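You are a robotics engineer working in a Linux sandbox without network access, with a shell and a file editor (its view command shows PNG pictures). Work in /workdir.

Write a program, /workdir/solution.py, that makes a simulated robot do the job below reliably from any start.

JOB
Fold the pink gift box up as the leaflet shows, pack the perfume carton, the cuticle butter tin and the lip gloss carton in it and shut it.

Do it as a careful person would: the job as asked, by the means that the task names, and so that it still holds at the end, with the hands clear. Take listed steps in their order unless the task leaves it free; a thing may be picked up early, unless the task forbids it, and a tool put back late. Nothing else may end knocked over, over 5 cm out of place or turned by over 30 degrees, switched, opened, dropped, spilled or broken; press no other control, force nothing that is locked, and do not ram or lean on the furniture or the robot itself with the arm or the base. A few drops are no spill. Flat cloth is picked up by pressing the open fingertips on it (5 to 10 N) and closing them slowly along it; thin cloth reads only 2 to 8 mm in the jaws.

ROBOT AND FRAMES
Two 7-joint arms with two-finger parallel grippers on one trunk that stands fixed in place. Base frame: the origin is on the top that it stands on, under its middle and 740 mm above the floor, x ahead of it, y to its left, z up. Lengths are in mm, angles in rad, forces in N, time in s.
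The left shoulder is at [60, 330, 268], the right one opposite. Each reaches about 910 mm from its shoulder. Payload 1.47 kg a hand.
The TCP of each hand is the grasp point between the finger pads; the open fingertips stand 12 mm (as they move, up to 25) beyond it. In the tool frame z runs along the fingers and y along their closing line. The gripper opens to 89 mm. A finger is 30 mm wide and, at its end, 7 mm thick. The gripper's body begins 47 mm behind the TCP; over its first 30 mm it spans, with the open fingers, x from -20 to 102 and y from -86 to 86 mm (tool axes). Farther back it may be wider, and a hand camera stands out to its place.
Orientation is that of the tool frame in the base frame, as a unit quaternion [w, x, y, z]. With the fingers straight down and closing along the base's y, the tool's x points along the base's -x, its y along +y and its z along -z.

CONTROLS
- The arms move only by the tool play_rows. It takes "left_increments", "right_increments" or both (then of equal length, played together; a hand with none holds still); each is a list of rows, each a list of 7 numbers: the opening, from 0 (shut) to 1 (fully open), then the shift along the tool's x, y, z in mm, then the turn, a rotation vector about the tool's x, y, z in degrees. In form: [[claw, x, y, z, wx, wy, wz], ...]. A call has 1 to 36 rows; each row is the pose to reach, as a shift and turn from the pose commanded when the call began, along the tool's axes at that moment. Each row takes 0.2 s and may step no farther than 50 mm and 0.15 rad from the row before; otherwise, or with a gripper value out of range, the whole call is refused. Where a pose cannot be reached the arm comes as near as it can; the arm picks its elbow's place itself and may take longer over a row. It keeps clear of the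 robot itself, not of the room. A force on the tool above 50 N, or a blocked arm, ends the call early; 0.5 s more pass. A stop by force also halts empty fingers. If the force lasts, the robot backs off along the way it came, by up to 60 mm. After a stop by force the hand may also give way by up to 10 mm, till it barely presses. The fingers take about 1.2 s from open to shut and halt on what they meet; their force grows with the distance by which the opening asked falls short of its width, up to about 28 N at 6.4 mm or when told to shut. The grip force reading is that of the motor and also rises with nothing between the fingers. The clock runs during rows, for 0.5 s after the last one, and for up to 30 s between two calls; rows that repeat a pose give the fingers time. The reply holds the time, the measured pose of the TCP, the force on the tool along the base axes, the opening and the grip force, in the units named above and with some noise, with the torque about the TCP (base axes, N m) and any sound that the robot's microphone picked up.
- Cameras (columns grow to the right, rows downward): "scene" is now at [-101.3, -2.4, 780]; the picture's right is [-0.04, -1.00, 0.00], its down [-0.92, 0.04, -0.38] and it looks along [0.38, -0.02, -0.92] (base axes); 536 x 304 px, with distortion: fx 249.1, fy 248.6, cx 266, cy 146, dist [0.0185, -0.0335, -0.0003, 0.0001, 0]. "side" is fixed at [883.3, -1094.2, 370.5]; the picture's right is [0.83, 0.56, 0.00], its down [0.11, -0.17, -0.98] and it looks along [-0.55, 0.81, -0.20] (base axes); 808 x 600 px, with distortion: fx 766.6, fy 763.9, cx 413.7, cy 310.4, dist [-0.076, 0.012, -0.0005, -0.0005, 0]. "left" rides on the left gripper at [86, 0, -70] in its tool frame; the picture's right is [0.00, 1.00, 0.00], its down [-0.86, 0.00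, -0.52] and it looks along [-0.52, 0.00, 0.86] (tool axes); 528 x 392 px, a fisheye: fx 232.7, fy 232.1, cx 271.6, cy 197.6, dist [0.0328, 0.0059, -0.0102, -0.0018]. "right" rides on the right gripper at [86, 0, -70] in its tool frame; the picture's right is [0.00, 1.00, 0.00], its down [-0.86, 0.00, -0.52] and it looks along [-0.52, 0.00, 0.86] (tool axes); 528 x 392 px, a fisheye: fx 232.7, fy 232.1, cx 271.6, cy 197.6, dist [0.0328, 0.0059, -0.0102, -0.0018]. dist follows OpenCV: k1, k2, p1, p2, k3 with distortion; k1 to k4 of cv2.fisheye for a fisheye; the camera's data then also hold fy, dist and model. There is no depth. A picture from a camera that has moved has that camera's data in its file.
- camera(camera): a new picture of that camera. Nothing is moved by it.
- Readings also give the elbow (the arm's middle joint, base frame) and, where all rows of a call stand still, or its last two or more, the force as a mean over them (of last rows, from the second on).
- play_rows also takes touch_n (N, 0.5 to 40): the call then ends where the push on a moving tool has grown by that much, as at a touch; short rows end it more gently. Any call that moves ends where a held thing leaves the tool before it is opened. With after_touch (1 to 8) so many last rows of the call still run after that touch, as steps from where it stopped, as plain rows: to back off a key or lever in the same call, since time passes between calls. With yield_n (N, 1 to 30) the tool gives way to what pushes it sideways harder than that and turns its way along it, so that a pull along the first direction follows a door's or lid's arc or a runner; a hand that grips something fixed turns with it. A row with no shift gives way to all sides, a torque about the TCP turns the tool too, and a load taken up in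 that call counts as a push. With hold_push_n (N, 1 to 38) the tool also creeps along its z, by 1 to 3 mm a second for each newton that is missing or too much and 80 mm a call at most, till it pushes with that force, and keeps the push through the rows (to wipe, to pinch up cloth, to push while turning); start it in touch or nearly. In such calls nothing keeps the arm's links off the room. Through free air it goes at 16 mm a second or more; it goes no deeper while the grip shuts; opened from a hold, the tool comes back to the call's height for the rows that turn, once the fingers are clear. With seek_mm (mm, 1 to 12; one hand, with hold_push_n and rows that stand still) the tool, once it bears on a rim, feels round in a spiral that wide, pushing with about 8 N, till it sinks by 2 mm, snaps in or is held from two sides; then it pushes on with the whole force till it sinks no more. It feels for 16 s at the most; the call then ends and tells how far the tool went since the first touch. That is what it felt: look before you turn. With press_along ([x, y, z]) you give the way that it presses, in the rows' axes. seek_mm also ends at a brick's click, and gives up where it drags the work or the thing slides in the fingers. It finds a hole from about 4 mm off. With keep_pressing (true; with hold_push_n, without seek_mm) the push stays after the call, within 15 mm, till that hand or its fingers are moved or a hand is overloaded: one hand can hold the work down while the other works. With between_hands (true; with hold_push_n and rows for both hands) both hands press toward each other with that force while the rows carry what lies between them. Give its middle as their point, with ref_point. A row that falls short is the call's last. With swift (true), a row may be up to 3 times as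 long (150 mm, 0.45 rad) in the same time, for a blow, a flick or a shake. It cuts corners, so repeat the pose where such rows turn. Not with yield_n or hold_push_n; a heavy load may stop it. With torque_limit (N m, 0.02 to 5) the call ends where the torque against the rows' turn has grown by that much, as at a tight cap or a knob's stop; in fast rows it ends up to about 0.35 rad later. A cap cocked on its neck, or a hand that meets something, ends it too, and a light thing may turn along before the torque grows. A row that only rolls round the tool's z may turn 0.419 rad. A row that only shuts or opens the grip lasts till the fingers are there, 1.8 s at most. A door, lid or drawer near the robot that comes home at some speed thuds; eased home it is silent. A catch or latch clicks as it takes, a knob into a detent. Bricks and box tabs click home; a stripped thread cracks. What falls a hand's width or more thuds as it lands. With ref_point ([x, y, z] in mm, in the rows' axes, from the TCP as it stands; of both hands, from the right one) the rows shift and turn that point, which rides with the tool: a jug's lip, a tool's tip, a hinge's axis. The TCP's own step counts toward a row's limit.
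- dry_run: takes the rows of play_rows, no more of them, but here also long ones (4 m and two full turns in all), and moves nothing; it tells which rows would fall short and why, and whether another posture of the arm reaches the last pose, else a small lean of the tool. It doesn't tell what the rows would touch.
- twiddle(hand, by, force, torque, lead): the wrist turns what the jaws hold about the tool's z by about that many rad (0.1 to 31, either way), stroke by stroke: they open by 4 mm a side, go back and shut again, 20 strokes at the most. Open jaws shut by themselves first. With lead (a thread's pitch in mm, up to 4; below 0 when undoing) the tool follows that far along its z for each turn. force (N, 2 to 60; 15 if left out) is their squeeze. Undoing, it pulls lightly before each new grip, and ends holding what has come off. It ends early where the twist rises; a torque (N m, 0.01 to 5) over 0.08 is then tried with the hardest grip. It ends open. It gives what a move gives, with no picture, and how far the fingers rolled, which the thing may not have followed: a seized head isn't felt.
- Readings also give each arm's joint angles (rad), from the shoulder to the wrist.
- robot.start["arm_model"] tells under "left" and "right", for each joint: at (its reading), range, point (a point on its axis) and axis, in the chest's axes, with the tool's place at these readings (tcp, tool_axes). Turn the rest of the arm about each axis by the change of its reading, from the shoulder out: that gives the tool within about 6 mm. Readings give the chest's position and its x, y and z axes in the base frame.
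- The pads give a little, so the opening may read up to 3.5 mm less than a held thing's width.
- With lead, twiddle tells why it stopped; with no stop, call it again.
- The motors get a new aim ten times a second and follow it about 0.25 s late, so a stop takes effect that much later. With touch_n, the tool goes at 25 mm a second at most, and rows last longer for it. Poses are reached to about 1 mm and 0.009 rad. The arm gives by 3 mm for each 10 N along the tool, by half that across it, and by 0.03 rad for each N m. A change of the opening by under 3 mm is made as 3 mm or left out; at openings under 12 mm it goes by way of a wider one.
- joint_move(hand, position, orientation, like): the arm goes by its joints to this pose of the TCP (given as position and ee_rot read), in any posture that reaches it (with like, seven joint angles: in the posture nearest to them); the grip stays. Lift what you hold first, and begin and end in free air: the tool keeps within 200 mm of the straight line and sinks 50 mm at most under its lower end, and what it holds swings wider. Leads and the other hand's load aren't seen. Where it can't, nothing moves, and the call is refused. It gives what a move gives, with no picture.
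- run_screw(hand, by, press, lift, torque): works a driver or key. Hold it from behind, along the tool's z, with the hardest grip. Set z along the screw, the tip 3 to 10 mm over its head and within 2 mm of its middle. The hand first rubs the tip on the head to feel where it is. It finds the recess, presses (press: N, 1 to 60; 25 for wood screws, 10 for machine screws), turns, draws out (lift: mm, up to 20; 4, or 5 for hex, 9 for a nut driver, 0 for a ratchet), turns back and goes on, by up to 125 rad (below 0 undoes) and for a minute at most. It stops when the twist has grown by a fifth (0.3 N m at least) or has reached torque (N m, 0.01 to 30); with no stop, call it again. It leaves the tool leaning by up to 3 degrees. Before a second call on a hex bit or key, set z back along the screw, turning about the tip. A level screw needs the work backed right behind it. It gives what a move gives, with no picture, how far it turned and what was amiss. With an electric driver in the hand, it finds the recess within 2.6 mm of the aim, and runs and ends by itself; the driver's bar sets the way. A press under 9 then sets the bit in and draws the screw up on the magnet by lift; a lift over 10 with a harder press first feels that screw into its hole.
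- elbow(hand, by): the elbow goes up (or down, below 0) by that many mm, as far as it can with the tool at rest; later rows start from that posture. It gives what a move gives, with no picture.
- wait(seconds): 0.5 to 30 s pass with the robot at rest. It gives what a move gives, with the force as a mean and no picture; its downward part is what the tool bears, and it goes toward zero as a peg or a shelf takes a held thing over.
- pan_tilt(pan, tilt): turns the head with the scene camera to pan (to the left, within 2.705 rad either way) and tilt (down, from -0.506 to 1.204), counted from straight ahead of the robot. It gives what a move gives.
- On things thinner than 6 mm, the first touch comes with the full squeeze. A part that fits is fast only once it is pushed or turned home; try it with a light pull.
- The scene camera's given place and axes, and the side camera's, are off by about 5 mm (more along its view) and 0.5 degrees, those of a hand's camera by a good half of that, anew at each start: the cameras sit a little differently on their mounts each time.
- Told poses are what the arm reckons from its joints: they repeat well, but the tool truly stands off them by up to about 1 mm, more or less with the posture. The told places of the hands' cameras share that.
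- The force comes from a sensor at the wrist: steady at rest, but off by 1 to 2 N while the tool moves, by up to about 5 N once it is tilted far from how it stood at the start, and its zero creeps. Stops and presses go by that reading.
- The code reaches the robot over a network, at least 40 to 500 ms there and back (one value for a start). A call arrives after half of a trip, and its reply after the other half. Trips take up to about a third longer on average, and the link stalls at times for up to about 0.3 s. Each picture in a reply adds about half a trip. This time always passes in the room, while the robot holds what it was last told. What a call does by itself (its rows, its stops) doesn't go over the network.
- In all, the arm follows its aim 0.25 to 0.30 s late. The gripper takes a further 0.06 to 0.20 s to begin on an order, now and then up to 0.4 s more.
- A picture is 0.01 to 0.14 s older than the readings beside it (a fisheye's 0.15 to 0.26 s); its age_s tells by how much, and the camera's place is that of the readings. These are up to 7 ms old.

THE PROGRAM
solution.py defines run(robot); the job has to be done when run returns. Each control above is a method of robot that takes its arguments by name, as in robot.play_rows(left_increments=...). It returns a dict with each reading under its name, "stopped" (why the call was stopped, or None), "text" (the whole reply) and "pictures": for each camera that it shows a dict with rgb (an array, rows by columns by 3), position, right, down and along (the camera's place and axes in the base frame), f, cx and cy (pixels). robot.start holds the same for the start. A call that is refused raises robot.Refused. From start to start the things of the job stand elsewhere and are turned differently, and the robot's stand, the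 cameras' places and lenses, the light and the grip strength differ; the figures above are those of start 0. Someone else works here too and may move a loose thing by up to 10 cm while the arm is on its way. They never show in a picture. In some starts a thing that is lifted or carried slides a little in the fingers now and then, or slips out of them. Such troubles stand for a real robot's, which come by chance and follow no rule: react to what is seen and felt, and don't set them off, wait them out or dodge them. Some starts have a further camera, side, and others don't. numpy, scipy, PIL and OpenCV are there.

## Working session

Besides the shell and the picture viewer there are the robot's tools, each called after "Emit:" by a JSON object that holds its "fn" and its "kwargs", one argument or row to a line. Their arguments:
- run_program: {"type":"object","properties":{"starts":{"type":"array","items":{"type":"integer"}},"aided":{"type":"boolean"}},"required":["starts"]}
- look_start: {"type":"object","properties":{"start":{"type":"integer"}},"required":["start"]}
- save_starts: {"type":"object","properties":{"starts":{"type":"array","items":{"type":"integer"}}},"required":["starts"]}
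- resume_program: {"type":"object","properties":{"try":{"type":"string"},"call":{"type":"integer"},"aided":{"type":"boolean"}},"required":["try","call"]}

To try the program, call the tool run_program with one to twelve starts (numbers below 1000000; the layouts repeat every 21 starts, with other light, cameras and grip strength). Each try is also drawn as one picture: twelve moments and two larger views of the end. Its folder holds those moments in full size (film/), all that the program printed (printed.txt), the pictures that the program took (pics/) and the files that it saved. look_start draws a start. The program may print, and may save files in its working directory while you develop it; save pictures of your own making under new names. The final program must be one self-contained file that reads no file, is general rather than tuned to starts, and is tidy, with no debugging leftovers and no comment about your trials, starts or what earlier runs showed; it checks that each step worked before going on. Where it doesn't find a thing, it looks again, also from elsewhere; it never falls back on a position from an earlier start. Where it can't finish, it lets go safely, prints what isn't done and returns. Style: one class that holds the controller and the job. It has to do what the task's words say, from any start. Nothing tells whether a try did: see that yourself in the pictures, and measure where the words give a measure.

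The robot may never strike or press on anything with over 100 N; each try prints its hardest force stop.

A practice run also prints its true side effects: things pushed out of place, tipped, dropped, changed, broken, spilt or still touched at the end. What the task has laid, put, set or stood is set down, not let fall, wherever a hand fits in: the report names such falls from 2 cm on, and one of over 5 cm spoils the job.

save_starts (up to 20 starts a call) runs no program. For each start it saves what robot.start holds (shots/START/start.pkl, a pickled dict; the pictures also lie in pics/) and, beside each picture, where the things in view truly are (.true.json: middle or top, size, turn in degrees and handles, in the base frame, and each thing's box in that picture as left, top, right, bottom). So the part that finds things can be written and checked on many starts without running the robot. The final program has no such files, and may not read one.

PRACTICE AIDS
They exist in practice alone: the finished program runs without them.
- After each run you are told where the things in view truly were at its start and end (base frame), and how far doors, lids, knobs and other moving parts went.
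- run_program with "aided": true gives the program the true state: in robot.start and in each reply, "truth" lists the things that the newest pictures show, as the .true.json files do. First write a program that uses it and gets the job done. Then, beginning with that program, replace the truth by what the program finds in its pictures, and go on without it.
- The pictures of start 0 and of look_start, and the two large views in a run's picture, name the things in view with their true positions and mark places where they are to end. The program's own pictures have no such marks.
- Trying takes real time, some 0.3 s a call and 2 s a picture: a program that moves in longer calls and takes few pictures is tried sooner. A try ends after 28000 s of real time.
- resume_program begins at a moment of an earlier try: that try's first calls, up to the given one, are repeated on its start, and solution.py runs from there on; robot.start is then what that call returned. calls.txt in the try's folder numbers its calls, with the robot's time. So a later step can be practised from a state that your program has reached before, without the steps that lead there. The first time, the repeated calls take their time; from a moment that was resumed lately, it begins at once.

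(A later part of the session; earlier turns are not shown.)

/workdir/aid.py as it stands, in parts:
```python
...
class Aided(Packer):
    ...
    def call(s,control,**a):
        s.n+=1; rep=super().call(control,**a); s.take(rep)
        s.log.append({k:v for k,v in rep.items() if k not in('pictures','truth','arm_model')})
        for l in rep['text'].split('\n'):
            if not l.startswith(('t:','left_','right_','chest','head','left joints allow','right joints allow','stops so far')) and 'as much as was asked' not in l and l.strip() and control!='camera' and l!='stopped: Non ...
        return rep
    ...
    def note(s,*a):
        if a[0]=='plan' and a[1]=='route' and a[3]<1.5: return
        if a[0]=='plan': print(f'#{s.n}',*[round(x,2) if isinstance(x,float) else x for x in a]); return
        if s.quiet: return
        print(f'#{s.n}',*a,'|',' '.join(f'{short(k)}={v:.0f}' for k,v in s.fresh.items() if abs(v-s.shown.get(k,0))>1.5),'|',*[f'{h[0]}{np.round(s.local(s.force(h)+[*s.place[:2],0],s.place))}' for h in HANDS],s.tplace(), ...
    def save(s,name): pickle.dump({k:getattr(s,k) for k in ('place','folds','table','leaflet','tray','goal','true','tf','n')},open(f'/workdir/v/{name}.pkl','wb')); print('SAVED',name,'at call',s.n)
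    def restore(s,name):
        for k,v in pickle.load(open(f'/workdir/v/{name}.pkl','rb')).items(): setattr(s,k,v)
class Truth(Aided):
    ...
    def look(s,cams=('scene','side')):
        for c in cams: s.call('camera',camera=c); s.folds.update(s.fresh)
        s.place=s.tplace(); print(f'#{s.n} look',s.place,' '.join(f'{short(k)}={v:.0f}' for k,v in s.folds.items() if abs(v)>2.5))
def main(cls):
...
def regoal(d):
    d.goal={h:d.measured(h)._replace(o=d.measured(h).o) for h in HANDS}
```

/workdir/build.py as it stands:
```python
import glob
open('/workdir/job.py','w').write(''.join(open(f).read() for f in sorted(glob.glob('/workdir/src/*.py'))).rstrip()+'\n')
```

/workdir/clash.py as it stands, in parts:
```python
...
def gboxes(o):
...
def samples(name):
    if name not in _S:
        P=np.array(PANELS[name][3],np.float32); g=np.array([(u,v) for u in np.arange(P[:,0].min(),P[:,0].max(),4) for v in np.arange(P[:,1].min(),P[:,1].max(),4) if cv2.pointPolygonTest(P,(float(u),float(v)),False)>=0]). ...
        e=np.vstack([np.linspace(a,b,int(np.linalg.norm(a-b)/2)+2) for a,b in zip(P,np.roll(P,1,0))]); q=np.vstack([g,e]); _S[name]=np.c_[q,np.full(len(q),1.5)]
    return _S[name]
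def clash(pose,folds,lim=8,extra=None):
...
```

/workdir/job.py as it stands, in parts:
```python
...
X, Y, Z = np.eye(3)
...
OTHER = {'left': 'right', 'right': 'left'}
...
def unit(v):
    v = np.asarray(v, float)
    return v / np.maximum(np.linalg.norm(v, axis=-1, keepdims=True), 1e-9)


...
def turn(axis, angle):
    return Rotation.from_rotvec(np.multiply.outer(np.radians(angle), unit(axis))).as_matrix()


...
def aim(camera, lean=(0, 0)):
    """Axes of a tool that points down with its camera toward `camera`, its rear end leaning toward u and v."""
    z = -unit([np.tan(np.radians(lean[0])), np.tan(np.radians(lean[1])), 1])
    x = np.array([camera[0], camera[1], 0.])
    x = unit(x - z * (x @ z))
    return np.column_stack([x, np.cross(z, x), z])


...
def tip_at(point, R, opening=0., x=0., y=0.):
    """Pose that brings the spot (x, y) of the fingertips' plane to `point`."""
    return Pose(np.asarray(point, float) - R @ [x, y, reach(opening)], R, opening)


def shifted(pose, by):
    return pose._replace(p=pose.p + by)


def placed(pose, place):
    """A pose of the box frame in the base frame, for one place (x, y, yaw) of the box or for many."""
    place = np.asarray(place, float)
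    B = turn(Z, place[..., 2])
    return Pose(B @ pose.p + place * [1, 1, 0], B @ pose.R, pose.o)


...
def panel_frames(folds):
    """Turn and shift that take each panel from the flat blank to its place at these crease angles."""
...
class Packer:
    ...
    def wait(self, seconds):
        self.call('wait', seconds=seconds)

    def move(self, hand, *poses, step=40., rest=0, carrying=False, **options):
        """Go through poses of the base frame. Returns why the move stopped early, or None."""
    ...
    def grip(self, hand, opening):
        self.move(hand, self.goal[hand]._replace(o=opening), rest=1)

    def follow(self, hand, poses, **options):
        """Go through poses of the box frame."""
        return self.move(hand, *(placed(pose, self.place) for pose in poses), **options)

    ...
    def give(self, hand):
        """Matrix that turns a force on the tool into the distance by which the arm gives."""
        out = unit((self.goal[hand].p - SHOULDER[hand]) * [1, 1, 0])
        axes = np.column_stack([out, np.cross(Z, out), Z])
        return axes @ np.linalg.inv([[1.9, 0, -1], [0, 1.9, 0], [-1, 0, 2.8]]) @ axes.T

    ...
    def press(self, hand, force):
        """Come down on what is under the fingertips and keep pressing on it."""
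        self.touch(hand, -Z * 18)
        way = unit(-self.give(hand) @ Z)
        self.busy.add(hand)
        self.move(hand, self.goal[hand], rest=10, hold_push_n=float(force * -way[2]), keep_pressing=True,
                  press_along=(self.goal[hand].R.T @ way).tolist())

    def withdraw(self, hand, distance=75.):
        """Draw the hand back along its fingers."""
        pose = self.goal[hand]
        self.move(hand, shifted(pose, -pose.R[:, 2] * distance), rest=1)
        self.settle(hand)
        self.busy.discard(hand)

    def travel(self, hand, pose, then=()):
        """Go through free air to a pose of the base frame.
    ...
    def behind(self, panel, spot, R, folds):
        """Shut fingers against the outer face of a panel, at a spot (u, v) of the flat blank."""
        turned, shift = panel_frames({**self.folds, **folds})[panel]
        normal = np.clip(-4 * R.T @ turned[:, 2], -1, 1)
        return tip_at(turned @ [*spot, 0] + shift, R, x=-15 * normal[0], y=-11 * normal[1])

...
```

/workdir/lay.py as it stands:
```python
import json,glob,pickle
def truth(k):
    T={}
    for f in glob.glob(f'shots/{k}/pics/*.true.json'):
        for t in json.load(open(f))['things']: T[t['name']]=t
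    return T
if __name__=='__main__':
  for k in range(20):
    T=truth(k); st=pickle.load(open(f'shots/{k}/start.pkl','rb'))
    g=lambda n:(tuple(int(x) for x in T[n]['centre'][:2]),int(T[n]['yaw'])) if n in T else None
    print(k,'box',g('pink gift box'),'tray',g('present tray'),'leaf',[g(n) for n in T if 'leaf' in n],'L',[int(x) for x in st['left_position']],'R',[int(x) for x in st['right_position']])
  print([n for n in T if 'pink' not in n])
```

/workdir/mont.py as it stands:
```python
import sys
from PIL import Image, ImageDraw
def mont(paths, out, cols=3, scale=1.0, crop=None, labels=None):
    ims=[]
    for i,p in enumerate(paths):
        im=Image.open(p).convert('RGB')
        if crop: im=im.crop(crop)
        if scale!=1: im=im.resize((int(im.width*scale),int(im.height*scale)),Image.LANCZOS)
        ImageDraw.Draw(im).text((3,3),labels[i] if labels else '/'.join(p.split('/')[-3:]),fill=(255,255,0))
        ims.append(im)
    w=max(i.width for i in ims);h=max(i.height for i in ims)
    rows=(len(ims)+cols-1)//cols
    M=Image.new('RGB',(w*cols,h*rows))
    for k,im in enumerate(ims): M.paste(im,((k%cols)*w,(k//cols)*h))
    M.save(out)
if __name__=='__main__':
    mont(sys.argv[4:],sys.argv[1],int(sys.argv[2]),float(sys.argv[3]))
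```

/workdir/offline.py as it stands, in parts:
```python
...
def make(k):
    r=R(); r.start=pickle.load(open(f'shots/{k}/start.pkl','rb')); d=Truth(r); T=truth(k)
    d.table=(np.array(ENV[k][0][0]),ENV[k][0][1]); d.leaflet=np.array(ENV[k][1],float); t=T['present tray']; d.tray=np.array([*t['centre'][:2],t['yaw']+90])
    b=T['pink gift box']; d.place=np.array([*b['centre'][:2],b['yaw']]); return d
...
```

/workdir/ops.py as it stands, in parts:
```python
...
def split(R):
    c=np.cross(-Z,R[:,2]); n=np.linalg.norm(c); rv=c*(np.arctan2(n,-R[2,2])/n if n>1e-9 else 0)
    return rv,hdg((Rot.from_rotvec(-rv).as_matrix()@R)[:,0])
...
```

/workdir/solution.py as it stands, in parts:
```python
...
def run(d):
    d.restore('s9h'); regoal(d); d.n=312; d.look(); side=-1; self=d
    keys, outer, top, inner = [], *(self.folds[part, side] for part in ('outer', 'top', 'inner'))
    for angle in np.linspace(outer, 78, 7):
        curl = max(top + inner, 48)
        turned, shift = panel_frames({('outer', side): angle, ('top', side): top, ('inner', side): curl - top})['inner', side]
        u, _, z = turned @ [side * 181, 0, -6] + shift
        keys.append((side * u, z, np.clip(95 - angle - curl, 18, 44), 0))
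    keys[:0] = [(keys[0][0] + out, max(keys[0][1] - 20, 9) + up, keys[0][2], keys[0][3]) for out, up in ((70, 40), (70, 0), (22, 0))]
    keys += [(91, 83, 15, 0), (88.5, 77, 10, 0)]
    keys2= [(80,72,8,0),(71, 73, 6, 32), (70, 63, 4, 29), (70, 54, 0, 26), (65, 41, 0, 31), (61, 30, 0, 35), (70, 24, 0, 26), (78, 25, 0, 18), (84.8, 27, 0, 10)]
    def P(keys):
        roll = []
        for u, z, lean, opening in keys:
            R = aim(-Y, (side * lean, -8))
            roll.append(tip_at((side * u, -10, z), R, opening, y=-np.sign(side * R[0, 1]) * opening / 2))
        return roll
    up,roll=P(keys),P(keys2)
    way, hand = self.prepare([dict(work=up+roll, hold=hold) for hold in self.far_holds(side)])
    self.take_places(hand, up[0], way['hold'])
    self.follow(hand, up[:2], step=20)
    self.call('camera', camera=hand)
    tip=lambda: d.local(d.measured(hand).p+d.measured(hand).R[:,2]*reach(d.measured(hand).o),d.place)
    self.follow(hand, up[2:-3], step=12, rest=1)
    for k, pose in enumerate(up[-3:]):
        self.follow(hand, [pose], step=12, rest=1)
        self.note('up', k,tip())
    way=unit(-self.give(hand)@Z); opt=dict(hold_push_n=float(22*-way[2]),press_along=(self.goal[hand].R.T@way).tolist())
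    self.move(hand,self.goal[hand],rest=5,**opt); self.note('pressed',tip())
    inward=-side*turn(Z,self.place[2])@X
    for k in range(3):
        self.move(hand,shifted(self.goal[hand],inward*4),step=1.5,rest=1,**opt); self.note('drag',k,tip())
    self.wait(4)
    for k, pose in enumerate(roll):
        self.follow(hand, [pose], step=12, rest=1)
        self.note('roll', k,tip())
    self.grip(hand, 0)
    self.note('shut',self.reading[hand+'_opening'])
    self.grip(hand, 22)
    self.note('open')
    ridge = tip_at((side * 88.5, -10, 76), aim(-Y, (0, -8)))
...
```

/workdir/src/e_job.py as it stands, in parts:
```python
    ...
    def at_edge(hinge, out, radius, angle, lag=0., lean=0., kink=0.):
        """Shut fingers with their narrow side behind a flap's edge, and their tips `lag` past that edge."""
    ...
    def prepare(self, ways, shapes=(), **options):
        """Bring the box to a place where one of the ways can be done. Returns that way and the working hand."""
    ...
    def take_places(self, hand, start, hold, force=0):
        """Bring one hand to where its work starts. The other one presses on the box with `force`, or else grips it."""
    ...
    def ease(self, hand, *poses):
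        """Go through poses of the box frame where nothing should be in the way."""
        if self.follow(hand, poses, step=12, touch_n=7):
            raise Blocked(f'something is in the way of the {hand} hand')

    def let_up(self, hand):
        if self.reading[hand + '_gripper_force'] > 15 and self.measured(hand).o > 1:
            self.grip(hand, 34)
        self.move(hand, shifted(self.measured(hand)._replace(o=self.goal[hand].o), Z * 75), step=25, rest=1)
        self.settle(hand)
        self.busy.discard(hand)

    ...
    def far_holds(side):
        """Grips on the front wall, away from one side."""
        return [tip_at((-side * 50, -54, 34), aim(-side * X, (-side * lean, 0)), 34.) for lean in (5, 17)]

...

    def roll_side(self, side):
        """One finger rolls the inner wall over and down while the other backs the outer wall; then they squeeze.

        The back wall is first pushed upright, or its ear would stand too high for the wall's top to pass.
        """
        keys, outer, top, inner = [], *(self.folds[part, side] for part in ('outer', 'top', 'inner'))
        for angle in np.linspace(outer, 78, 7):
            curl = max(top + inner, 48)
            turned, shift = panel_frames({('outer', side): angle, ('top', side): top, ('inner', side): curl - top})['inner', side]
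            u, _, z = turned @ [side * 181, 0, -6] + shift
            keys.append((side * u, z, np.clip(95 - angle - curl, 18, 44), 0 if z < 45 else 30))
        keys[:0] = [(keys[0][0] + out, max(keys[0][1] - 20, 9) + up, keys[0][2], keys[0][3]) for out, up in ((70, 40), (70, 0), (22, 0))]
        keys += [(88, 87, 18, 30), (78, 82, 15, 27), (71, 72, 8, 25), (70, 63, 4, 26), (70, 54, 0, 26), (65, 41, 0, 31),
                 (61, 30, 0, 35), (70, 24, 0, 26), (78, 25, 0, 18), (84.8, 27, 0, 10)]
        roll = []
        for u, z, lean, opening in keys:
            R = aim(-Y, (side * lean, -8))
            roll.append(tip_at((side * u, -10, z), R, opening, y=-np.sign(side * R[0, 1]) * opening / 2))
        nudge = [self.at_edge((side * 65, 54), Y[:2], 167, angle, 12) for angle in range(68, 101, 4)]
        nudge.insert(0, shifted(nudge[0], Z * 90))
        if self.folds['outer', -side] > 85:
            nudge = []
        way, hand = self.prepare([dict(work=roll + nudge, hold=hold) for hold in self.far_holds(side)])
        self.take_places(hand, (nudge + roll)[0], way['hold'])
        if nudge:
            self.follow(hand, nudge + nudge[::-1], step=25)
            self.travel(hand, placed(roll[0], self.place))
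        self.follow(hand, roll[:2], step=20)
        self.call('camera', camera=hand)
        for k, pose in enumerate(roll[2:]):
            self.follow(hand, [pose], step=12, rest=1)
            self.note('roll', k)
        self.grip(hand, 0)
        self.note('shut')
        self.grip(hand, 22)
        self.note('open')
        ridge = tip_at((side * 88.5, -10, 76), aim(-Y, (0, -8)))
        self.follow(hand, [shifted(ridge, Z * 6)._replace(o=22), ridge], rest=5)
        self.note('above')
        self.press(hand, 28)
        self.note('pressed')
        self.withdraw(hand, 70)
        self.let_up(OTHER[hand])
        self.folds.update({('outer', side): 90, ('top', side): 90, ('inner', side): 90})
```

```bash
cd /workdir && python - <<'E'
s=open('solution.py').read()
a=s.index("    way=unit(-self.give"); b=s.index("    self.wait(4)")
s=s[:a]+'''    outward=side*turn(Z,self.place[2])@X; give=self.give(hand)
    for (u,z,fo,fz) in ((89,73,3,5),(87,70,6,14),(84.5,66.5,5,20)):
        self.move(hand,shifted(placed(P([(u,z,8,0)])[0],self.place),-give@(outward*fo+Z*fz)),step=3,rest=1); self.note('ridge',tip())
'''+s[b:]
s=s.replace("(88.5, 77, 10, 0)","(89.5, 77, 10, 0)").replace("keys2= [(80,72,8,0),(71, 73, 6, 32)","keys2= [(82,69,8,0),(71, 72, 6, 32)")
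open('solution.py','w').write(s)
E
```

```text
(no output)
```

Emit:
{"fn": "resume_program", "kwargs": {
  "try": "052_start9",
  "call": 312,
  "aided": true
}}

```text
start 9: the program ran to its end; ended at 786 s after 22 calls; force stops 1, the hardest at 56 N; side effects: gift front is still touched; gift left inner is still touched; picture: runs/054_start9/film.png
truly, at the start (base frame, mm): pink gift box middle [184.0, -114.0, 2.0], turned 56.0 degrees; perfume carton middle [505.0, 158.0, 13.0], turned -65.0 degrees; pink gift box inside top [181.0, -111.0, 3.0], turned 56.0 degrees; cuticle butter tin middle [432.0, 125.0, 13.0], turned -65.0 degrees; lip gloss carton middle [569.0, 187.0, 13.0], turned -65.0 degrees; pink gift box right front ear middle [318.0, -66.0, 2.0], turned to -0.0 degrees (shut 90.0, open 0.0); present tray middle [496.0, 154.0, 5.0], turned -65.0 degrees; pink gift box front wall middle [255.0, -161.0, 2.0], turned to 0.0 degrees (shut 90.0, open 0.0); pink gift box right outer wall middle [254.0, -10.0, 2.0], turned to -0.0 degrees (shut 90.0, open 0.0); pink gift box right wall top middle [273.0, 19.0, 2.0], turned to 0.0 degrees (shut 90.0, open 0.0); pink gift box right inner wall middle [292.0, 48.0, 2.0], turned to 0.0 degrees (shut 90.0, open 0.0); pink gift box left front ear middle [191.0, -255.0, 2.0], turned to -0.0 degrees (shut 90.0, open 0.0); pink gift box right back ear middle [178.0, 28.0, 2.0], turned to 0.0 degrees (shut 90.0, open 0.0); pink gift box back wall middle [113.0, -66.0, 2.0], turned to -0.0 degrees (shut 90.0, open 0.0); pink gift box left outer wall middle [115.0, -218.0, 2.0], turned to -0.0 degrees (shut 90.0, open 0.0)
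truly, at the end (base frame, mm): pink gift box middle [260.0, 126.0, 2.0], turned 105.0 degrees; perfume carton middle [505.0, 158.0, 13.0], turned -65.0 degrees; pink gift box inside top [256.0, 125.0, 3.0], turned 105.0 degrees; cuticle butter tin middle [432.0, 125.0, 13.0], turned -65.0 degrees; lip gloss carton middle [569.0, 187.0, 13.0], turned -65.0 degrees; pink gift box left inner wall middle [280.0, 49.0, 64.0], turned to 31.4 degrees (shut 90.0, open 0.0); pink gift box left wall top middle [289.0, 17.0, 62.0], turned to 80.0 degrees (shut 90.0, open 0.0); pink gift box front wall middle [312.0, 140.0, 33.0], turned to 89.9 degrees (shut 90.0, open 0.0); pink gift box left front ear middle [312.0, 46.0, 32.0], turned to 87.9 degrees (shut 90.0, open 0.0); pink gift box left outer wall middle [287.0, 25.0, 31.0], turned to 68.6 degrees (shut 90.0, open 0.0); pink gift box right wall top middle [237.0, 213.0, 64.0], turned to 94.1 degrees (shut 90.0, open 0.0); pink gift box right inner wall middle [238.0, 210.0, 33.0], turned to 85.2 degrees (shut 90.0, open 0.0); pink gift box right outer wall middle [236.0, 217.0, 33.0], turned to 89.6 degrees (shut 90.0, open 0.0); pink gift box left back ear middle [253.0, 31.0, 32.0], turned to 90.3 degrees (shut 90.0, open 0.0); pink gift box left lid wing middle [221.0, 7.0, 116.0], turned to 0.1 degrees (shut 90.0, open 0.0); pink gift box right back ear middle [207.0, 205.0, 32.0], turned to 89.5 degrees (shut 90.0, open 0.0)
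truly, parts that move: pink gift box right front ear turns from 90 (shut) to 0 (open) degrees: -0 at the start, -0 to -0 on the way, -0 at the end; pink gift box front wall turns from 90 (shut) to 0 (open) degrees: 0 at the start, 0 to 90.1 on the way, 89.9 at the end; pink gift box right outer wall turns from 90 (shut) to 0 (open) degrees: -0 at the start, -0 to 89.6 on the way, 89.6 at the end; pink gift box right wall top turns from 90 (shut) to 0 (open) degrees: 0 at the start, 0 to 94.2 on the way, 94.1 at the end; pink gift box right inner wall turns from 90 (shut) to 0 (open) degrees: 0 at the start, 0 to 85.2 on the way, 85.2 at the end; pink gift box left front ear turns from 90 (shut) to 0 (open) degrees: -0 at the start, -0 to 92.7 on the way, 87.9 at the end; pink gift box right back ear turns from 90 (shut) to 0 (open) degrees: 0 at the start, 0 to 89.5 on the way, 89.5 at the end; pink gift box back wall turns from 90 (shut) to 0 (open) degrees: -0 at the start, -0 to 88 on the way, 88 at the end
#314 look [260. 125. 105.] front=90 back=88 lid=-12 tuck=18 fe+=90 be+=90 o+=90 t+=94 i+=85 fe-=80 be-=86 i-=27
#314 plan 0.23 right [260. 125. 105.] None
#323 up 0 [-103.2  -10.6   89. ] | i-=36 t-=6 front=90 t+=94 i+=85 o+=90 o-=78 fe-=88 be-=88 be+=90 | l[ 0.  1. -0.] r[-1. -0.  1.] [259. 125. 105.] 0
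#324 up 1 [-90.8 -10.1  82.9] | o-=88 | l[ 1.  0. -0.] r[-1. -1.  1.] [259. 125. 105.] 0
#325 up 2 [-89.9 -11.4  78.4] | i-=40 t-=9 o-=90 | l[ 0.  1. -0.] r[-2.  1.  4.] [259. 125. 105.] 0
#326 ridge [-87.5 -11.3  76.2] | t-=15 i-=50 | l[ 0.  0. -0.] r[-1. -1.  8.] [259. 125. 105.] 0
#327 ridge [-83.3 -11.7  71.9] | t-=46 i-=43 | l[ 1.  1. -0.] r[-0. -1. 12.] [259. 125. 105.] 0
#328 ridge [-81.4 -11.   65.2] | t-=95 i-=34 o-=88 | l[ 1.  1. -0.] r[ 1. -2. 10.] [259. 125. 105.] 0
#330 roll 0 [-82.1 -10.3  68.8] | i-=30 t-=76 o-=78 | l[ 0.  0. -0.] r[-1.  1.  1.] [259. 125. 105.] 0
#331 roll 1 [-87.4 -11.1  69.9] | i-=33 t-=73 o-=68 | l[-0.  0.  0.] r[-1.  0.  0.] [260. 125. 105.] 0
#332 roll 2 [-85.2 -11.7  67.2] | i-=25 t-=85 be-=92 | l[ 2. -0. -0.] r[-5.  3. 12.] [260. 125. 105.] 0
#333 roll 3 [-84.2 -12.4  66.2] | i-=29 t-=82 fe-=93 be-=99 | l[ 3. -1. -0.] r[-11.   8.  27.] [260. 126. 105.] 0
   ! 334 stopped in row 3 (right hand): the force on the tool passed its limit at 56 N (the readings are from after the stop); the commanded pose is now the measured one
BLOCKED 334 stopped in row 3 (right hand): the force on the tool passed its limit at 56 N (the readings are from after the stop); the commanded pose is now the measured one [[-0.38, -0.56, 1.06, 2.91, 0.93, 0.69, 1.66], [1.38, 0.21, -0.4, 2.21, 0.2, 0.85, 0.6]]
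         ~^^^    self.follow(hand, [pose], step=12, rest=1)  File "/workdir/job.py", line 250, in follow           ~~~~~~~~~^^^^^^^^^^^^^^^^^^^^^^^^^^^^^^^^^^^^^^^^^^^^^^^^^^^^^^^^^^^^^^^^    stopped, done = self.play(hand, rows[:36], options)
```

```bash
cd /workdir && python - <<'E'
s=open('src/e_job.py').read()
a=s.index("    def roll_side")
s=s[:a]+'''    def roll_side(self, side):
        """One finger rolls the inner wall over and down while the other backs the outer wall; then they squeeze.

        The back wall is first pushed upright, or its ear would stand too high for the wall's top to pass. The
        finger lingers on the ridge, so that both of its creases are bent and not only the weaker one.
        """
        keys, outer, top, inner = [], *(self.folds[part, side] for part in ('outer', 'top', 'inner'))
        for angle in np.linspace(outer, 78, 7):
            curl = max(top + inner, 48)
            turned, shift = panel_frames({('outer', side): angle, ('top', side): top, ('inner', side): curl - top})['inner', side]
            u, _, z = turned @ [side * 181, 0, -6] + shift
            keys.append((side * u, z, np.clip(95 - angle - curl, 18, 44), 0 if z < 45 else 24, 0))
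        keys[:0] = [(keys[0][0] + out, max(keys[0][1] - 20, 9) + up, *keys[0][2:]) for out, up in ((70, 40), (70, 0), (22, 0))]
        keys += [(94, 81, 18, 24, 0), (93, 75, 20, 24, 4), (91, 71, 20, 24, 10), (87, 66, 20, 24, 14)]
        ridge = len(keys)
        keys += [(78, 61, 18, 22, 6), (71, 54, 8, 25, 3), (65, 41, 0, 31, 0), (61, 30, 0, 35, 0), (70, 24, 0, 26, 0),
                 (78, 25, 0, 18, 0), (84.8, 27, 0, 10, 0)]
        roll = []
        for u, z, lean, opening, _ in keys:
            R = aim(-Y, (side * lean, -8))
            roll.append(tip_at((side * u, -10, z), R, opening, y=-np.sign(side * R[0, 1]) * opening / 2))
        nudge = [self.at_edge((side * 65, 54), Y[:2], 167, angle, 12) for angle in range(68, 101, 4)]
        nudge.insert(0, shifted(nudge[0], Z * 90))
        if self.folds['outer', -side] > 85:
            nudge = []
        way, hand = self.prepare([dict(work=roll + nudge, hold=hold) for hold in self.far_holds(side)])
        self.take_places(hand, (nudge + roll)[0], way['hold'])
        if nudge:
            self.follow(hand, nudge + nudge[::-1], step=25)
            self.travel(hand, placed(roll[0], self.place))
        self.follow(hand, roll[:2], step=20)
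        self.call('camera', camera=hand)
        self.follow(hand, roll[2:ridge - 4], step=12)
        push = self.give(hand) @ turn(Z, self.place[2]) @ [side * .3, 0, 1]
        for k in range(ridge - 4, len(roll)):
            self.move(hand, shifted(placed(roll[k], self.place), -push * keys[k][4]), step=12, rest=1)
            self.note('roll', k)
            if k == ridge - 1:
                self.wait(4)
        self.grip(hand, 0)
        self.note('shut', self.reading[hand + '_opening'])
        self.grip(hand, 22)
        self.note('open')
        ridge = tip_at((side * 88.5, -10, 76), aim(-Y, (0, -8)))
        self.follow(hand, [shifted(ridge, Z * 6)._replace(o=22), ridge], rest=5)
        self.note('above')
        self.press(hand, 28)
        self.note('pressed')
        self.withdraw(hand, 70)
        self.let_up(OTHER[hand])
        self.folds.update({('outer', side): 90, ('top', side): 90, ('inner', side): 90})
'''
open('src/e_job.py','w').write(s)
E
python build.py; cat > solution.py <<'E'
import sys; sys.path.insert(0,'/workdir')
from aid import *
@main(Truth)
def run(d):
    d.restore('s9h'); regoal(d); d.n=312; d.look()
    d.roll_side(-1); d.look(); d.save('s9i')
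E
```

```text
(no output)
```

Emit:
{"fn": "resume_program", "kwargs": {
  "try": "052_start9",
  "call": 312,
  "aided": true
}}

```text
start 9: the program ran to its end; ended at 804 s after 32 calls; force stops 0; side effects: none; picture: runs/055_start9/film.png
truly, at the start (base frame, mm): pink gift box middle [184.0, -114.0, 2.0], turned 56.0 degrees; perfume carton middle [505.0, 158.0, 13.0], turned -65.0 degrees; pink gift box inside top [181.0, -111.0, 3.0], turned 56.0 degrees; cuticle butter tin middle [432.0, 125.0, 13.0], turned -65.0 degrees; lip gloss carton middle [569.0, 187.0, 13.0], turned -65.0 degrees; pink gift box right front ear middle [318.0, -66.0, 2.0], turned to -0.0 degrees (shut 90.0, open 0.0); present tray middle [496.0, 154.0, 5.0], turned -65.0 degrees; pink gift box front wall middle [255.0, -161.0, 2.0], turned to 0.0 degrees (shut 90.0, open 0.0); pink gift box right outer wall middle [254.0, -10.0, 2.0], turned to -0.0 degrees (shut 90.0, open 0.0); pink gift box right wall top middle [273.0, 19.0, 2.0], turned to 0.0 degrees (shut 90.0, open 0.0); pink gift box right inner wall middle [292.0, 48.0, 2.0], turned to 0.0 degrees (shut 90.0, open 0.0); pink gift box left front ear middle [191.0, -255.0, 2.0], turned to -0.0 degrees (shut 90.0, open 0.0); pink gift box right back ear middle [178.0, 28.0, 2.0], turned to 0.0 degrees (shut 90.0, open 0.0); pink gift box back wall middle [113.0, -66.0, 2.0], turned to -0.0 degrees (shut 90.0, open 0.0); pink gift box left outer wall middle [115.0, -218.0, 2.0], turned to -0.0 degrees (shut 90.0, open 0.0)
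truly, at the end (base frame, mm): pink gift box middle [260.0, 125.0, 2.0], turned 105.0 degrees; perfume carton middle [505.0, 158.0, 13.0], turned -65.0 degrees; pink gift box inside top [256.0, 124.0, 3.0], turned 105.0 degrees; cuticle butter tin middle [432.0, 125.0, 13.0], turned -65.0 degrees; lip gloss carton middle [569.0, 187.0, 13.0], turned -65.0 degrees; pink gift box left wall top middle [284.0, 38.0, 64.0], turned to 94.7 degrees (shut 90.0, open 0.0); pink gift box left lid wing middle [223.0, 6.0, 116.0], turned to 0.1 degrees (shut 90.0, open 0.0); pink gift box right wall top middle [237.0, 212.0, 64.0], turned to 94.0 degrees (shut 90.0, open 0.0); pink gift box left outer wall middle [285.0, 34.0, 33.0], turned to 89.6 degrees (shut 90.0, open 0.0); pink gift box left inner wall middle [283.0, 41.0, 33.0], turned to 84.7 degrees (shut 90.0, open 0.0); pink gift box front wall middle [312.0, 139.0, 33.0], turned to 90.1 degrees (shut 90.0, open 0.0); pink gift box left front ear middle [313.0, 46.0, 32.0], turned to 89.5 degrees (shut 90.0, open 0.0); pink gift box right inner wall middle [238.0, 208.0, 33.0], turned to 85.3 degrees (shut 90.0, open 0.0); pink gift box right outer wall middle [236.0, 215.0, 33.0], turned to 89.6 degrees (shut 90.0, open 0.0); pink gift box left back ear middle [254.0, 30.0, 32.0], turned to 89.5 degrees (shut 90.0, open 0.0); pink gift box lid middle [196.0, 107.0, 116.0], turned to -12.2 degrees (shut 90.0, open 0.0)
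truly, parts that move: pink gift box right front ear turns from 90 (shut) to 0 (open) degrees: -0 at the start, -0 to -0 on the way, -0 at the end; pink gift box front wall turns from 90 (shut) to 0 (open) degrees: 0 at the start, 0 to 90.1 on the way, 90.1 at the end; pink gift box right outer wall turns from 90 (shut) to 0 (open) degrees: -0 at the start, -0 to 89.6 on the way, 89.6 at the end; pink gift box right wall top turns from 90 (shut) to 0 (open) degrees: 0 at the start, 0 to 94.2 on the way, 94 at the end; pink gift box right inner wall turns from 90 (shut) to 0 (open) degrees: 0 at the start, 0 to 85.3 on the way, 85.3 at the end; pink gift box left front ear turns from 90 (shut) to 0 (open) degrees: -0 at the start, -0 to 90 on the way, 89.5 at the end; pink gift box right back ear turns from 90 (shut) to 0 (open) degrees: 0 at the start, 0 to 89.5 on the way, 89.5 at the end; pink gift box back wall turns from 90 (shut) to 0 (open) degrees: -0 at the start, -0 to 88 on the way, 88 at the end
#314 look [260. 125. 105.] front=90 back=88 lid=-12 tuck=18 fe+=90 be+=90 o+=90 t+=94 i+=85 fe-=80 be-=86 i-=27
#314 plan 0.23 right [260. 125. 105.] None
#323 roll 10 | i-=38 t-=7 front=90 t+=94 i+=85 o+=90 o-=86 fe-=89 be-=89 be+=90 | l[ 1.  0. -0.] r[-1. -1.  2.] [260. 125. 105.] 0
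#324 roll 11 | t-=8 o-=90 | l[ 1.  1. -0.] r[-1.  1.  5.] [260. 125. 105.] 0
#325 roll 12 | t-=21 i-=47 | l[ 1.  0. -0.] r[-3.  2. 12.] [260. 125. 105.] 0
#326 roll 13 | t-=78 i-=38 | l[ 1.  1. -0.] r[ 0. -1.  8.] [260. 125. 105.] 0
#328 roll 14 | t-=85 o-=87 | l[-0.  1. -0.] r[-0. -0.  2.] [260. 125. 105.] 0
#329 roll 15 | t-=88 i-=41 o-=89 | l[-0.  1. -0.] r[-1.  0.  2.] [260. 125. 105.] 0
#330 roll 16 | t-=95 i-=43 | l[-1.  1. -0.] r[-0. -0.  2.] [260. 125. 105.] 0
#331 roll 17 | t-=98 i-=46 | l[-1.  0. -0.] r[0. 0. 1.] [260. 125. 105.] 0
#332 roll 18 | i-=59 | l[-1.  1. -0.] r[ 1. -1.  1.] [260. 124. 105.] 0
#333 roll 19 | t-=94 i-=69 | l[-4.  2. -0.] r[ 4. -1. -0.] [261. 123. 105.] 0
#334 roll 20 | t-=72 i-=101 | l[-3.  0. -0.] r[ 2.  0. -1.] [260. 124. 105.] 0
#335 shut 9.3 | t-=70 i-=110 | l[-0.  1. -0.] r[-0. -0. -0.] [260. 125. 105.] 0
#336 open | t-=79 i-=100 | l[-0.  1. -1.] r[-0. -0. -0.] [260. 125. 105.] 0
#337 above |  | l[-0.  0. -0.] r[-0.  0. -0.] [260. 125. 105.] 0
   ! 338 heard: click, click
#339 pressed | t-=95 i-=86 | l[-2.  1. -0.] r[ 2. -1. 26.] [260. 125. 105.] 0
#344 look [260. 125. 105.] front=90 back=88 lid=-12 tuck=18 fe+=90 be+=90 o+=90 t+=94 i+=85 fe-=90 be-=90 o-=90 t-=95 i-=85
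SAVED s9i at call 344
```

```bash
cd /workdir && ls runs/055_start9/pics && python mont.py v/m.png 2 1.0 $(ls runs/055_start9/pics/*_scene.png | tail -1) $(ls runs/055_start9/pics/*_side.png | tail -1)
```

```text
372_side.json
372_side.png
373_scene.json
373_scene.png
374_side.json
374_side.png
381_right.json
381_right.png
404_scene.json
404_scene.png
405_side.json
405_side.png
```

View /workdir/v/m.png

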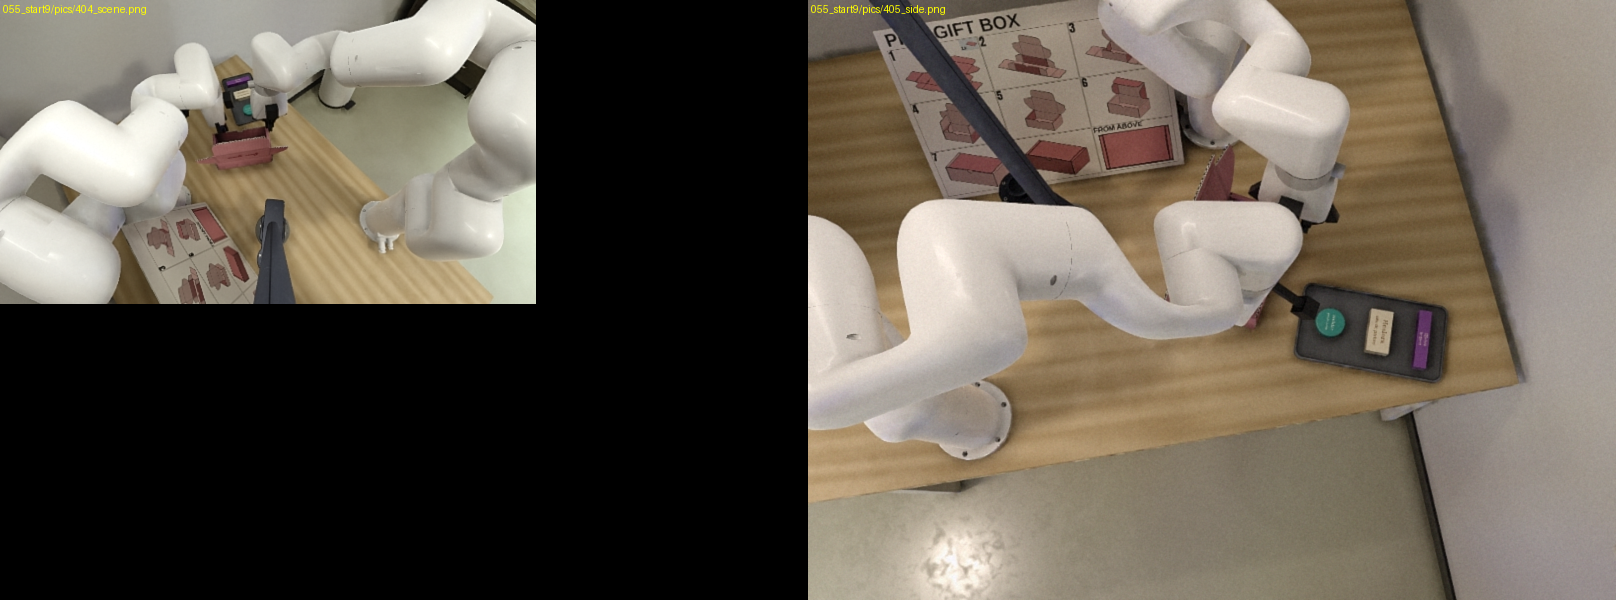

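```bash
cd /workdir && cat >> clash.py <<'E'
def dist_to(pose,W):
    Q=(W-pose.p)@pose.R; D=[]
    for k,b in gboxes(pose.o).items():
        dd=np.maximum(b[:,0]-Q,Q-b[:,1]); D.append(np.linalg.norm(np.maximum(dd,0),axis=1)+np.minimum(dd.max(1),0)-1.5)
    D=np.array(D); i,j=np.unravel_index(D.argmin(),D.shape); return D[i,j],list(gboxes(pose.o))[i],j
def pushed(pose,name,folds,start):
    """angle to which the pose pushes the panel, coming from `start`"""
    part=spot=None
    for a in np.arange(start,175,1.):
        R,t=panel_frames({**folds,name:a})[name]; dd,k,j=dist_to(pose,samples(name)@R.T+t)
        if dd>-.3: return a,part,spot
        part,spot=k,samples(name)[j][:2]
    return 175,part,spot
TRAYF={'front':90,'back':88,'lid':-14,'tuck':85,**{(n,s):90 for s in(1,-1) for n in('front ear','back ear','outer','top','inner')}}
E
cat > t.py <<'E'
from clash import *
from offline import make
d=make(9); d.folds.update(TRAYF); side=1; wing=('wing',side)
for (lu0,lv0,lu1,lv1,cam0,cam1,spot) in ((35,25,25,-30,0,-60,(120,158)),(45,20,35,-25,0,-30,(120,158)),(45,15,45,-15,0,0,(122,160)),(30,25,10,-32,0,-90,(120,158)),(50,10,50,-10,0,0,(122,160))):
    print(lu0,lv0,lu1,lv1,cam0,cam1,spot); a=-5
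    for ang in np.linspace(-25,144,9):
        f=np.clip((ang-10)/134,0,1); c=cam0+(cam1-cam0)*f
        R=aim((side*cos(c),sin(c)),(side*(lu0+(lu1-lu0)*f),lv0+(lv1-lv0)*f))
        p=d.behind(wing,(side*spot[0],spot[1]),R,{wing:ang})
        a,part,sp=pushed(p,wing,d.folds,a)
        print('  ',round(ang),a,part,None if sp is None else sp-[82,117],' '.join(x for x in clash(p,{**d.folds,wing:a},12).split() if not x.startswith('w+')))
E
python t.py
```

```text
35 25 25 -30 0 -60 (120, 158)
   -25 -5.0 None None 
   -4 -1.0 fin2+ [57.  79.1] 
   17 17.0 fin+ [40. 51.] 
   38 36.0 fin+ [44. 51.] 
   60 56.0 fin+ [44. 51.] 
   81 76.0 fin+ [44. 51.] 
   102 97.0 tip+ [36. 43.] 
   123 117.0 tip+ [32. 43.] 
   144 143.0 tip+ [40. 39.] 
45 20 35 -25 0 -30 (120, 158)
   -25 -5.0 None None 
   -4 2.0 fin2+ [57.  79.1] 
   17 17.0 fin+ [44. 51.] 
   38 34.0 fin+ [48. 47.] 
   60 54.0 tip+ [36. 43.] 
   81 76.0 tip+ [36. 43.] 
   102 99.0 tip+ [36. 43.] 
   123 122.0 tip+ [44. 39.] 
   144 141.0 tip- [44. 39.] 
45 15 45 -15 0 0 (122, 160)
   -25 -5.0 None None 
   -4 0.0 fin+ [57. 81.] 
   17 17.0 fin+ [48. 51.] 
   38 35.0 fin+ [48. 51.] 
   60 55.0 tip+ [36. 43.] 
   81 81.0 tip+ [40. 43.] 
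   102 100.0 tip- [46.7 39.4] 
   123 118.0 tip- [44. 39.] 
   144 141.0 tip- [44. 43.] tuck:kn2-=2
30 25 10 -32 0 -90 (120, 158)
   -25 -5.0 None None 
   -4 -1.0 fin2+ [57.  79.1] 
   17 17.0 fin+ [40. 51.] 
   38 37.0 fin+ [44. 51.] 
   60 58.0 fin+ [44. 51.] 
   81 79.0 fin+ [44. 51.] 
   102 98.0 fin+ [44. 51.] 
   123 117.0 tip+ [36. 39.] 
   144 139.0 tip+ [36. 39.] 
50 10 50 -10 0 0 (122, 160)
   -25 -5.0 None None 
   -4 3.0 fin+ [57.  73.3] 
   17 17.0 fin+ [52. 51.] 
   38 34.0 fin+ [48. 47.] 
   60 55.0 tip+ [36. 43.] 
   81 81.0 tip+ [40. 43.] 
   102 100.0 tip- [47.6 41.1] 
   123 118.0 tip- [44. 39.] 
   144 142.0 tip- [48. 47.] lid:kn2-=10 tuck:kn2-=7
```

```bash
cd /workdir && cat >> src/e_job.py <<'E'

    def crease_tuck(self):
        """Press the tuck flap's edge down toward the lid's hinge, so that the flap folds and the lid stays."""
        ways = []
        for side, camera in itertools.product((1, -1), (-Y, Y)):
            sweep = []
            for angle in np.linspace(self.folds['tuck'], 146, 12):
                lid = np.interp(angle, (self.folds['tuck'], 90), (self.folds['lid'], -20))
                turned, shift = panel_frames({**self.folds, 'lid': lid, 'tuck': angle})['tuck']
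                edge, face = np.array([(0, 278, 1.5), (0, 261.4, 0)]) @ turned.T + shift
                sweep.append(tip_at((side * 45, edge[1] + 1.6, max(edge[2], face[2]) + .5), aim(camera)))
            ways += [dict(work=[shifted(sweep[0], Z * 25), *sweep], hold=hold) for hold in self.far_holds(side)]
        way, hand = self.prepare(ways, [{'lid': -30}])
        self.take_places(hand, way['work'][0], way['hold'])
        for k in range(1, 13, 3):
            self.follow(hand, way['work'][k:k + 3], step=12)
            self.note('tuck', k)
        self.wait(8)
        self.follow(hand, way['work'][:2:-1], step=30)
        self.let_up(OTHER[hand])
        self.folds.update(tuck=85)

    def fold_wing(self, side):
        """Turn a wing of the lid in as far as it goes, so that it springs back to nearly square."""
        wing, sweep = ('wing', side), []
        for angle in np.linspace(self.folds[wing] - 28, 156, 13):
            part = np.clip((angle - 10) / 134, 0, 1)
            R = aim((side, -.6 * part), (side * (40 - 10 * part), 18 - 43 * part))
            sweep.append(self.behind(wing, (side * 120, 158), R, {wing: angle}))
        entry = shifted(sweep[0], [side * 30, 15, 40])
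        way, hand = self.prepare([dict(work=[entry, *sweep], hold=hold) for hold in self.far_holds(side)])
        self.take_places(hand, entry, way['hold'])
        self.ease(hand, sweep[0])
        for k in range(1, 13, 3):
            self.follow(hand, sweep[k:k + 3], step=20)
            self.note('wing', k)
        self.wait(8)
        self.follow(hand, sweep[:4:-1], step=20)
        self.withdraw(hand, 70)
        self.let_up(OTHER[hand])
        self.folds[wing] = 85
E
python build.py; cat > solution.py <<'E'
import sys; sys.path.insert(0,'/workdir')
from aid import *
@main(Truth)
def run(d):
    d.restore('s9i'); regoal(d); d.n=344; d.look()
    d.crease_tuck(); d.look(); d.save('s9j')
    d.fold_wing(-1); d.look(); d.save('s9k')
    d.fold_wing(1); d.look(); d.save('s9l')
E
```

```text
(no output)
```

Emit:
{"fn": "resume_program", "kwargs": {
  "try": "055_start9",
  "call": 344,
  "aided": true
}}

```text
start 9: the program ran to its end; ended at 1017 s after 83 calls; force stops 0; side effects: none; picture: runs/056_start9/film.png
truly, at the start (base frame, mm): pink gift box middle [184.0, -114.0, 2.0], turned 56.0 degrees; perfume carton middle [505.0, 158.0, 13.0], turned -65.0 degrees; pink gift box inside top [181.0, -111.0, 3.0], turned 56.0 degrees; cuticle butter tin middle [432.0, 125.0, 13.0], turned -65.0 degrees; lip gloss carton middle [569.0, 187.0, 13.0], turned -65.0 degrees; pink gift box right front ear middle [318.0, -66.0, 2.0], turned to -0.0 degrees (shut 90.0, open 0.0); present tray middle [496.0, 154.0, 5.0], turned -65.0 degrees; pink gift box front wall middle [255.0, -161.0, 2.0], turned to 0.0 degrees (shut 90.0, open 0.0); pink gift box right outer wall middle [254.0, -10.0, 2.0], turned to -0.0 degrees (shut 90.0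, open 0.0); pink gift box right wall top middle [273.0, 19.0, 2.0], turned to 0.0 degrees (shut 90.0, open 0.0); pink gift box right inner wall middle [292.0, 48.0, 2.0], turned to 0.0 degrees (shut 90.0, open 0.0); pink gift box left front ear middle [191.0, -255.0, 2.0], turned to -0.0 degrees (shut 90.0, open 0.0); pink gift box right back ear middle [178.0, 28.0, 2.0], turned to 0.0 degrees (shut 90.0, open 0.0); pink gift box back wall middle [113.0, -66.0, 2.0], turned to -0.0 degrees (shut 90.0, open 0.0); pink gift box left outer wall middle [115.0, -218.0, 2.0], turned to -0.0 degrees (shut 90.0, open 0.0)
truly, at the end (base frame, mm): pink gift box middle [259.0, 25.0, 2.0], turned 30.0 degrees; perfume carton middle [505.0, 158.0, 13.0], turned -65.0 degrees; pink gift box inside top [257.0, 28.0, 3.0], turned 30.0 degrees; cuticle butter tin middle [432.0, 125.0, 13.0], turned -65.0 degrees; lip gloss carton middle [569.0, 187.0, 13.0], turned -65.0 degrees; pink gift box left wall top middle [181.0, -20.0, 64.0], turned to 94.5 degrees (shut 90.0, open 0.0); pink gift box left lid wing middle [166.0, 21.0, 121.0], turned to 89.2 degrees (shut 90.0, open 0.0); pink gift box right lid wing middle [309.0, 103.0, 121.0], turned to 90.0 degrees (shut 90.0, open 0.0); pink gift box left front ear middle [196.0, -46.0, 32.0], turned to 89.5 degrees (shut 90.0, open 0.0); pink gift box front wall middle [286.0, -22.0, 33.0], turned to 90.0 degrees (shut 90.0, open 0.0); pink gift box left inner wall middle [184.0, -18.0, 33.0], turned to 84.8 degrees (shut 90.0, open 0.0); pink gift box left outer wall middle [178.0, -22.0, 33.0], turned to 89.6 degrees (shut 90.0, open 0.0); pink gift box tuck flap middle [234.0, 68.0, 174.0], turned to 88.2 degrees (shut 90.0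, open 0.0); pink gift box lid middle [226.0, 81.0, 116.0], turned to -11.9 degrees (shut 90.0, open 0.0); pink gift box left back ear middle [166.0, 6.0, 32.0], turned to 89.5 degrees (shut 90.0, open 0.0); pink gift box right wall top middle [337.0, 70.0, 64.0], turned to 93.8 degrees (shut 90.0, open 0.0)
truly, parts that move: pink gift box right front ear turns from 90 (shut) to 0 (open) degrees: -0 at the start, -0 to -0 on the way, -0 at the end; pink gift box front wall turns from 90 (shut) to 0 (open) degrees: 0 at the start, 0 to 91.2 on the way, 90 at the end; pink gift box right outer wall turns from 90 (shut) to 0 (open) degrees: -0 at the start, -0 to 89.6 on the way, 89.6 at the end; pink gift box right wall top turns from 90 (shut) to 0 (open) degrees: 0 at the start, 0 to 94.2 on the way, 93.8 at the end; pink gift box right inner wall turns from 90 (shut) to 0 (open) degrees: 0 at the start, 0 to 85.5 on the way, 85.5 at the end; pink gift box left front ear turns from 90 (shut) to 0 (open) degrees: -0 at the start, -0 to 90 on the way, 89.5 at the end; pink gift box right back ear turns from 90 (shut) to 0 (open) degrees: 0 at the start, 0 to 89.5 on the way, 89.5 at the end; pink gift box back wall turns from 90 (shut) to 0 (open) degrees: -0 at the start, -0 to 91.2 on the way, 89.7 at the end
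#346 look [260. 125. 105.] front=90 back=88 lid=-12 tuck=18 fe+=90 be+=90 o+=90 t+=94 i+=85 fe-=90 be-=90 o-=90 t-=95 i-=85
#346 plan 0.21 right [260. 125. 105.] None
#354 tuck 1 | front=90 t+=94 i+=85 tuck=35 o+=90 back=89 lid=-12 fe-=90 i-=85 | l[-1.  0.  0.] r[-1.  0.  4.] [259. 125. 105.] 0
#355 tuck 4 | tuck=74 lid=-16 | l[-0.  1.  0.] r[-1. -1.  4.] [259. 125. 105.] 0
#356 tuck 7 | tuck=108 t-=95 | l[-1.  2.  0.] r[ 0. -1.  2.] [259. 125. 105.] 0
#357 tuck 10 | tuck=147 lid=-19 be-=90 | l[-1.  2.  0.] r[-0. -1.  3.] [259. 125. 105.] 0
#363 look [259. 125. 105.] front=90 back=89 lid=-13 tuck=88 fe+=90 be+=90 o+=90 t+=94 i+=85 fe-=90 be-=90 o-=90 t-=95 i-=85
SAVED s9j at call 363
#363 plan 0.84 right [310.  50. 120.] None
#375 look [310.  49. 120.] front=90 back=89 lid=-13 tuck=88 fe+=90 be+=90 o+=90 t+=94 i+=85 fe-=90 be-=90 o-=90 t-=95 i-=85
#375 plan 0.02 right [310.  49. 120.] None
#385 wing 1 | w-=7 o-=90 back=90 | l[-0. -0. -0.] r[ 0.  1. -0.] [310.  49. 121.] 0
#386 wing 4 | w-=42 | l[ 2. -1. -1.] r[-2.  1. -0.] [309.  49. 120.] 1
#387 wing 7 | w-=113 lid=-8 | l[2. 1. 1.] r[-2. -0. -0.] [308.  49. 120.] 1
#388 wing 10 | w-=151 lid=-12 tuck=88 | l[ 1.  2. -0.] r[-1. -1. -0.] [309.  49. 120.] 0
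#395 look [309.  49. 120.] front=90 back=90 lid=-13 tuck=88 fe+=90 be+=90 o+=90 t+=94 i+=86 fe-=90 be-=90 o-=90 t-=94 i-=85 w-=89
SAVED s9k at call 395
#395 plan 1.2 left [260.  25.  30.] None
#407 look [259.  25.  30.] front=90 back=90 lid=-12 tuck=88 fe+=90 be+=90 o+=90 t+=94 i+=86 fe-=90 be-=90 o-=90 t-=94 i-=85 w-=89
#407 plan 0.01 left [259.  25.  30.] None
#417 wing 1 | w+=8 w-=89 | l[-1.  2. -1.] r[ 0. -1. -0.] [260.  24.  29.] 0
#418 wing 4 | w+=43 | l[ 2.  1. -0.] r[-2. -1.  0.] [258.  24.  30.] 1
#419 wing 7 | w+=112 lid=-8 | l[ 1. -0. -1.] r[-2. -0. -0.] [258.  25.  30.] 1
#420 wing 10 | w+=151 lid=-12 | l[ 0. -1.  0.] r[-1.  0. -0.] [258.  25.  31.] 0
#427 look [259.  25.  30.] front=90 back=90 lid=-12 tuck=88 fe+=90 be+=90 o+=90 t+=94 i+=86 w+=90 fe-=90 be-=90 o-=90 t-=94 i-=85 w-=89
SAVED s9l at call 427
```

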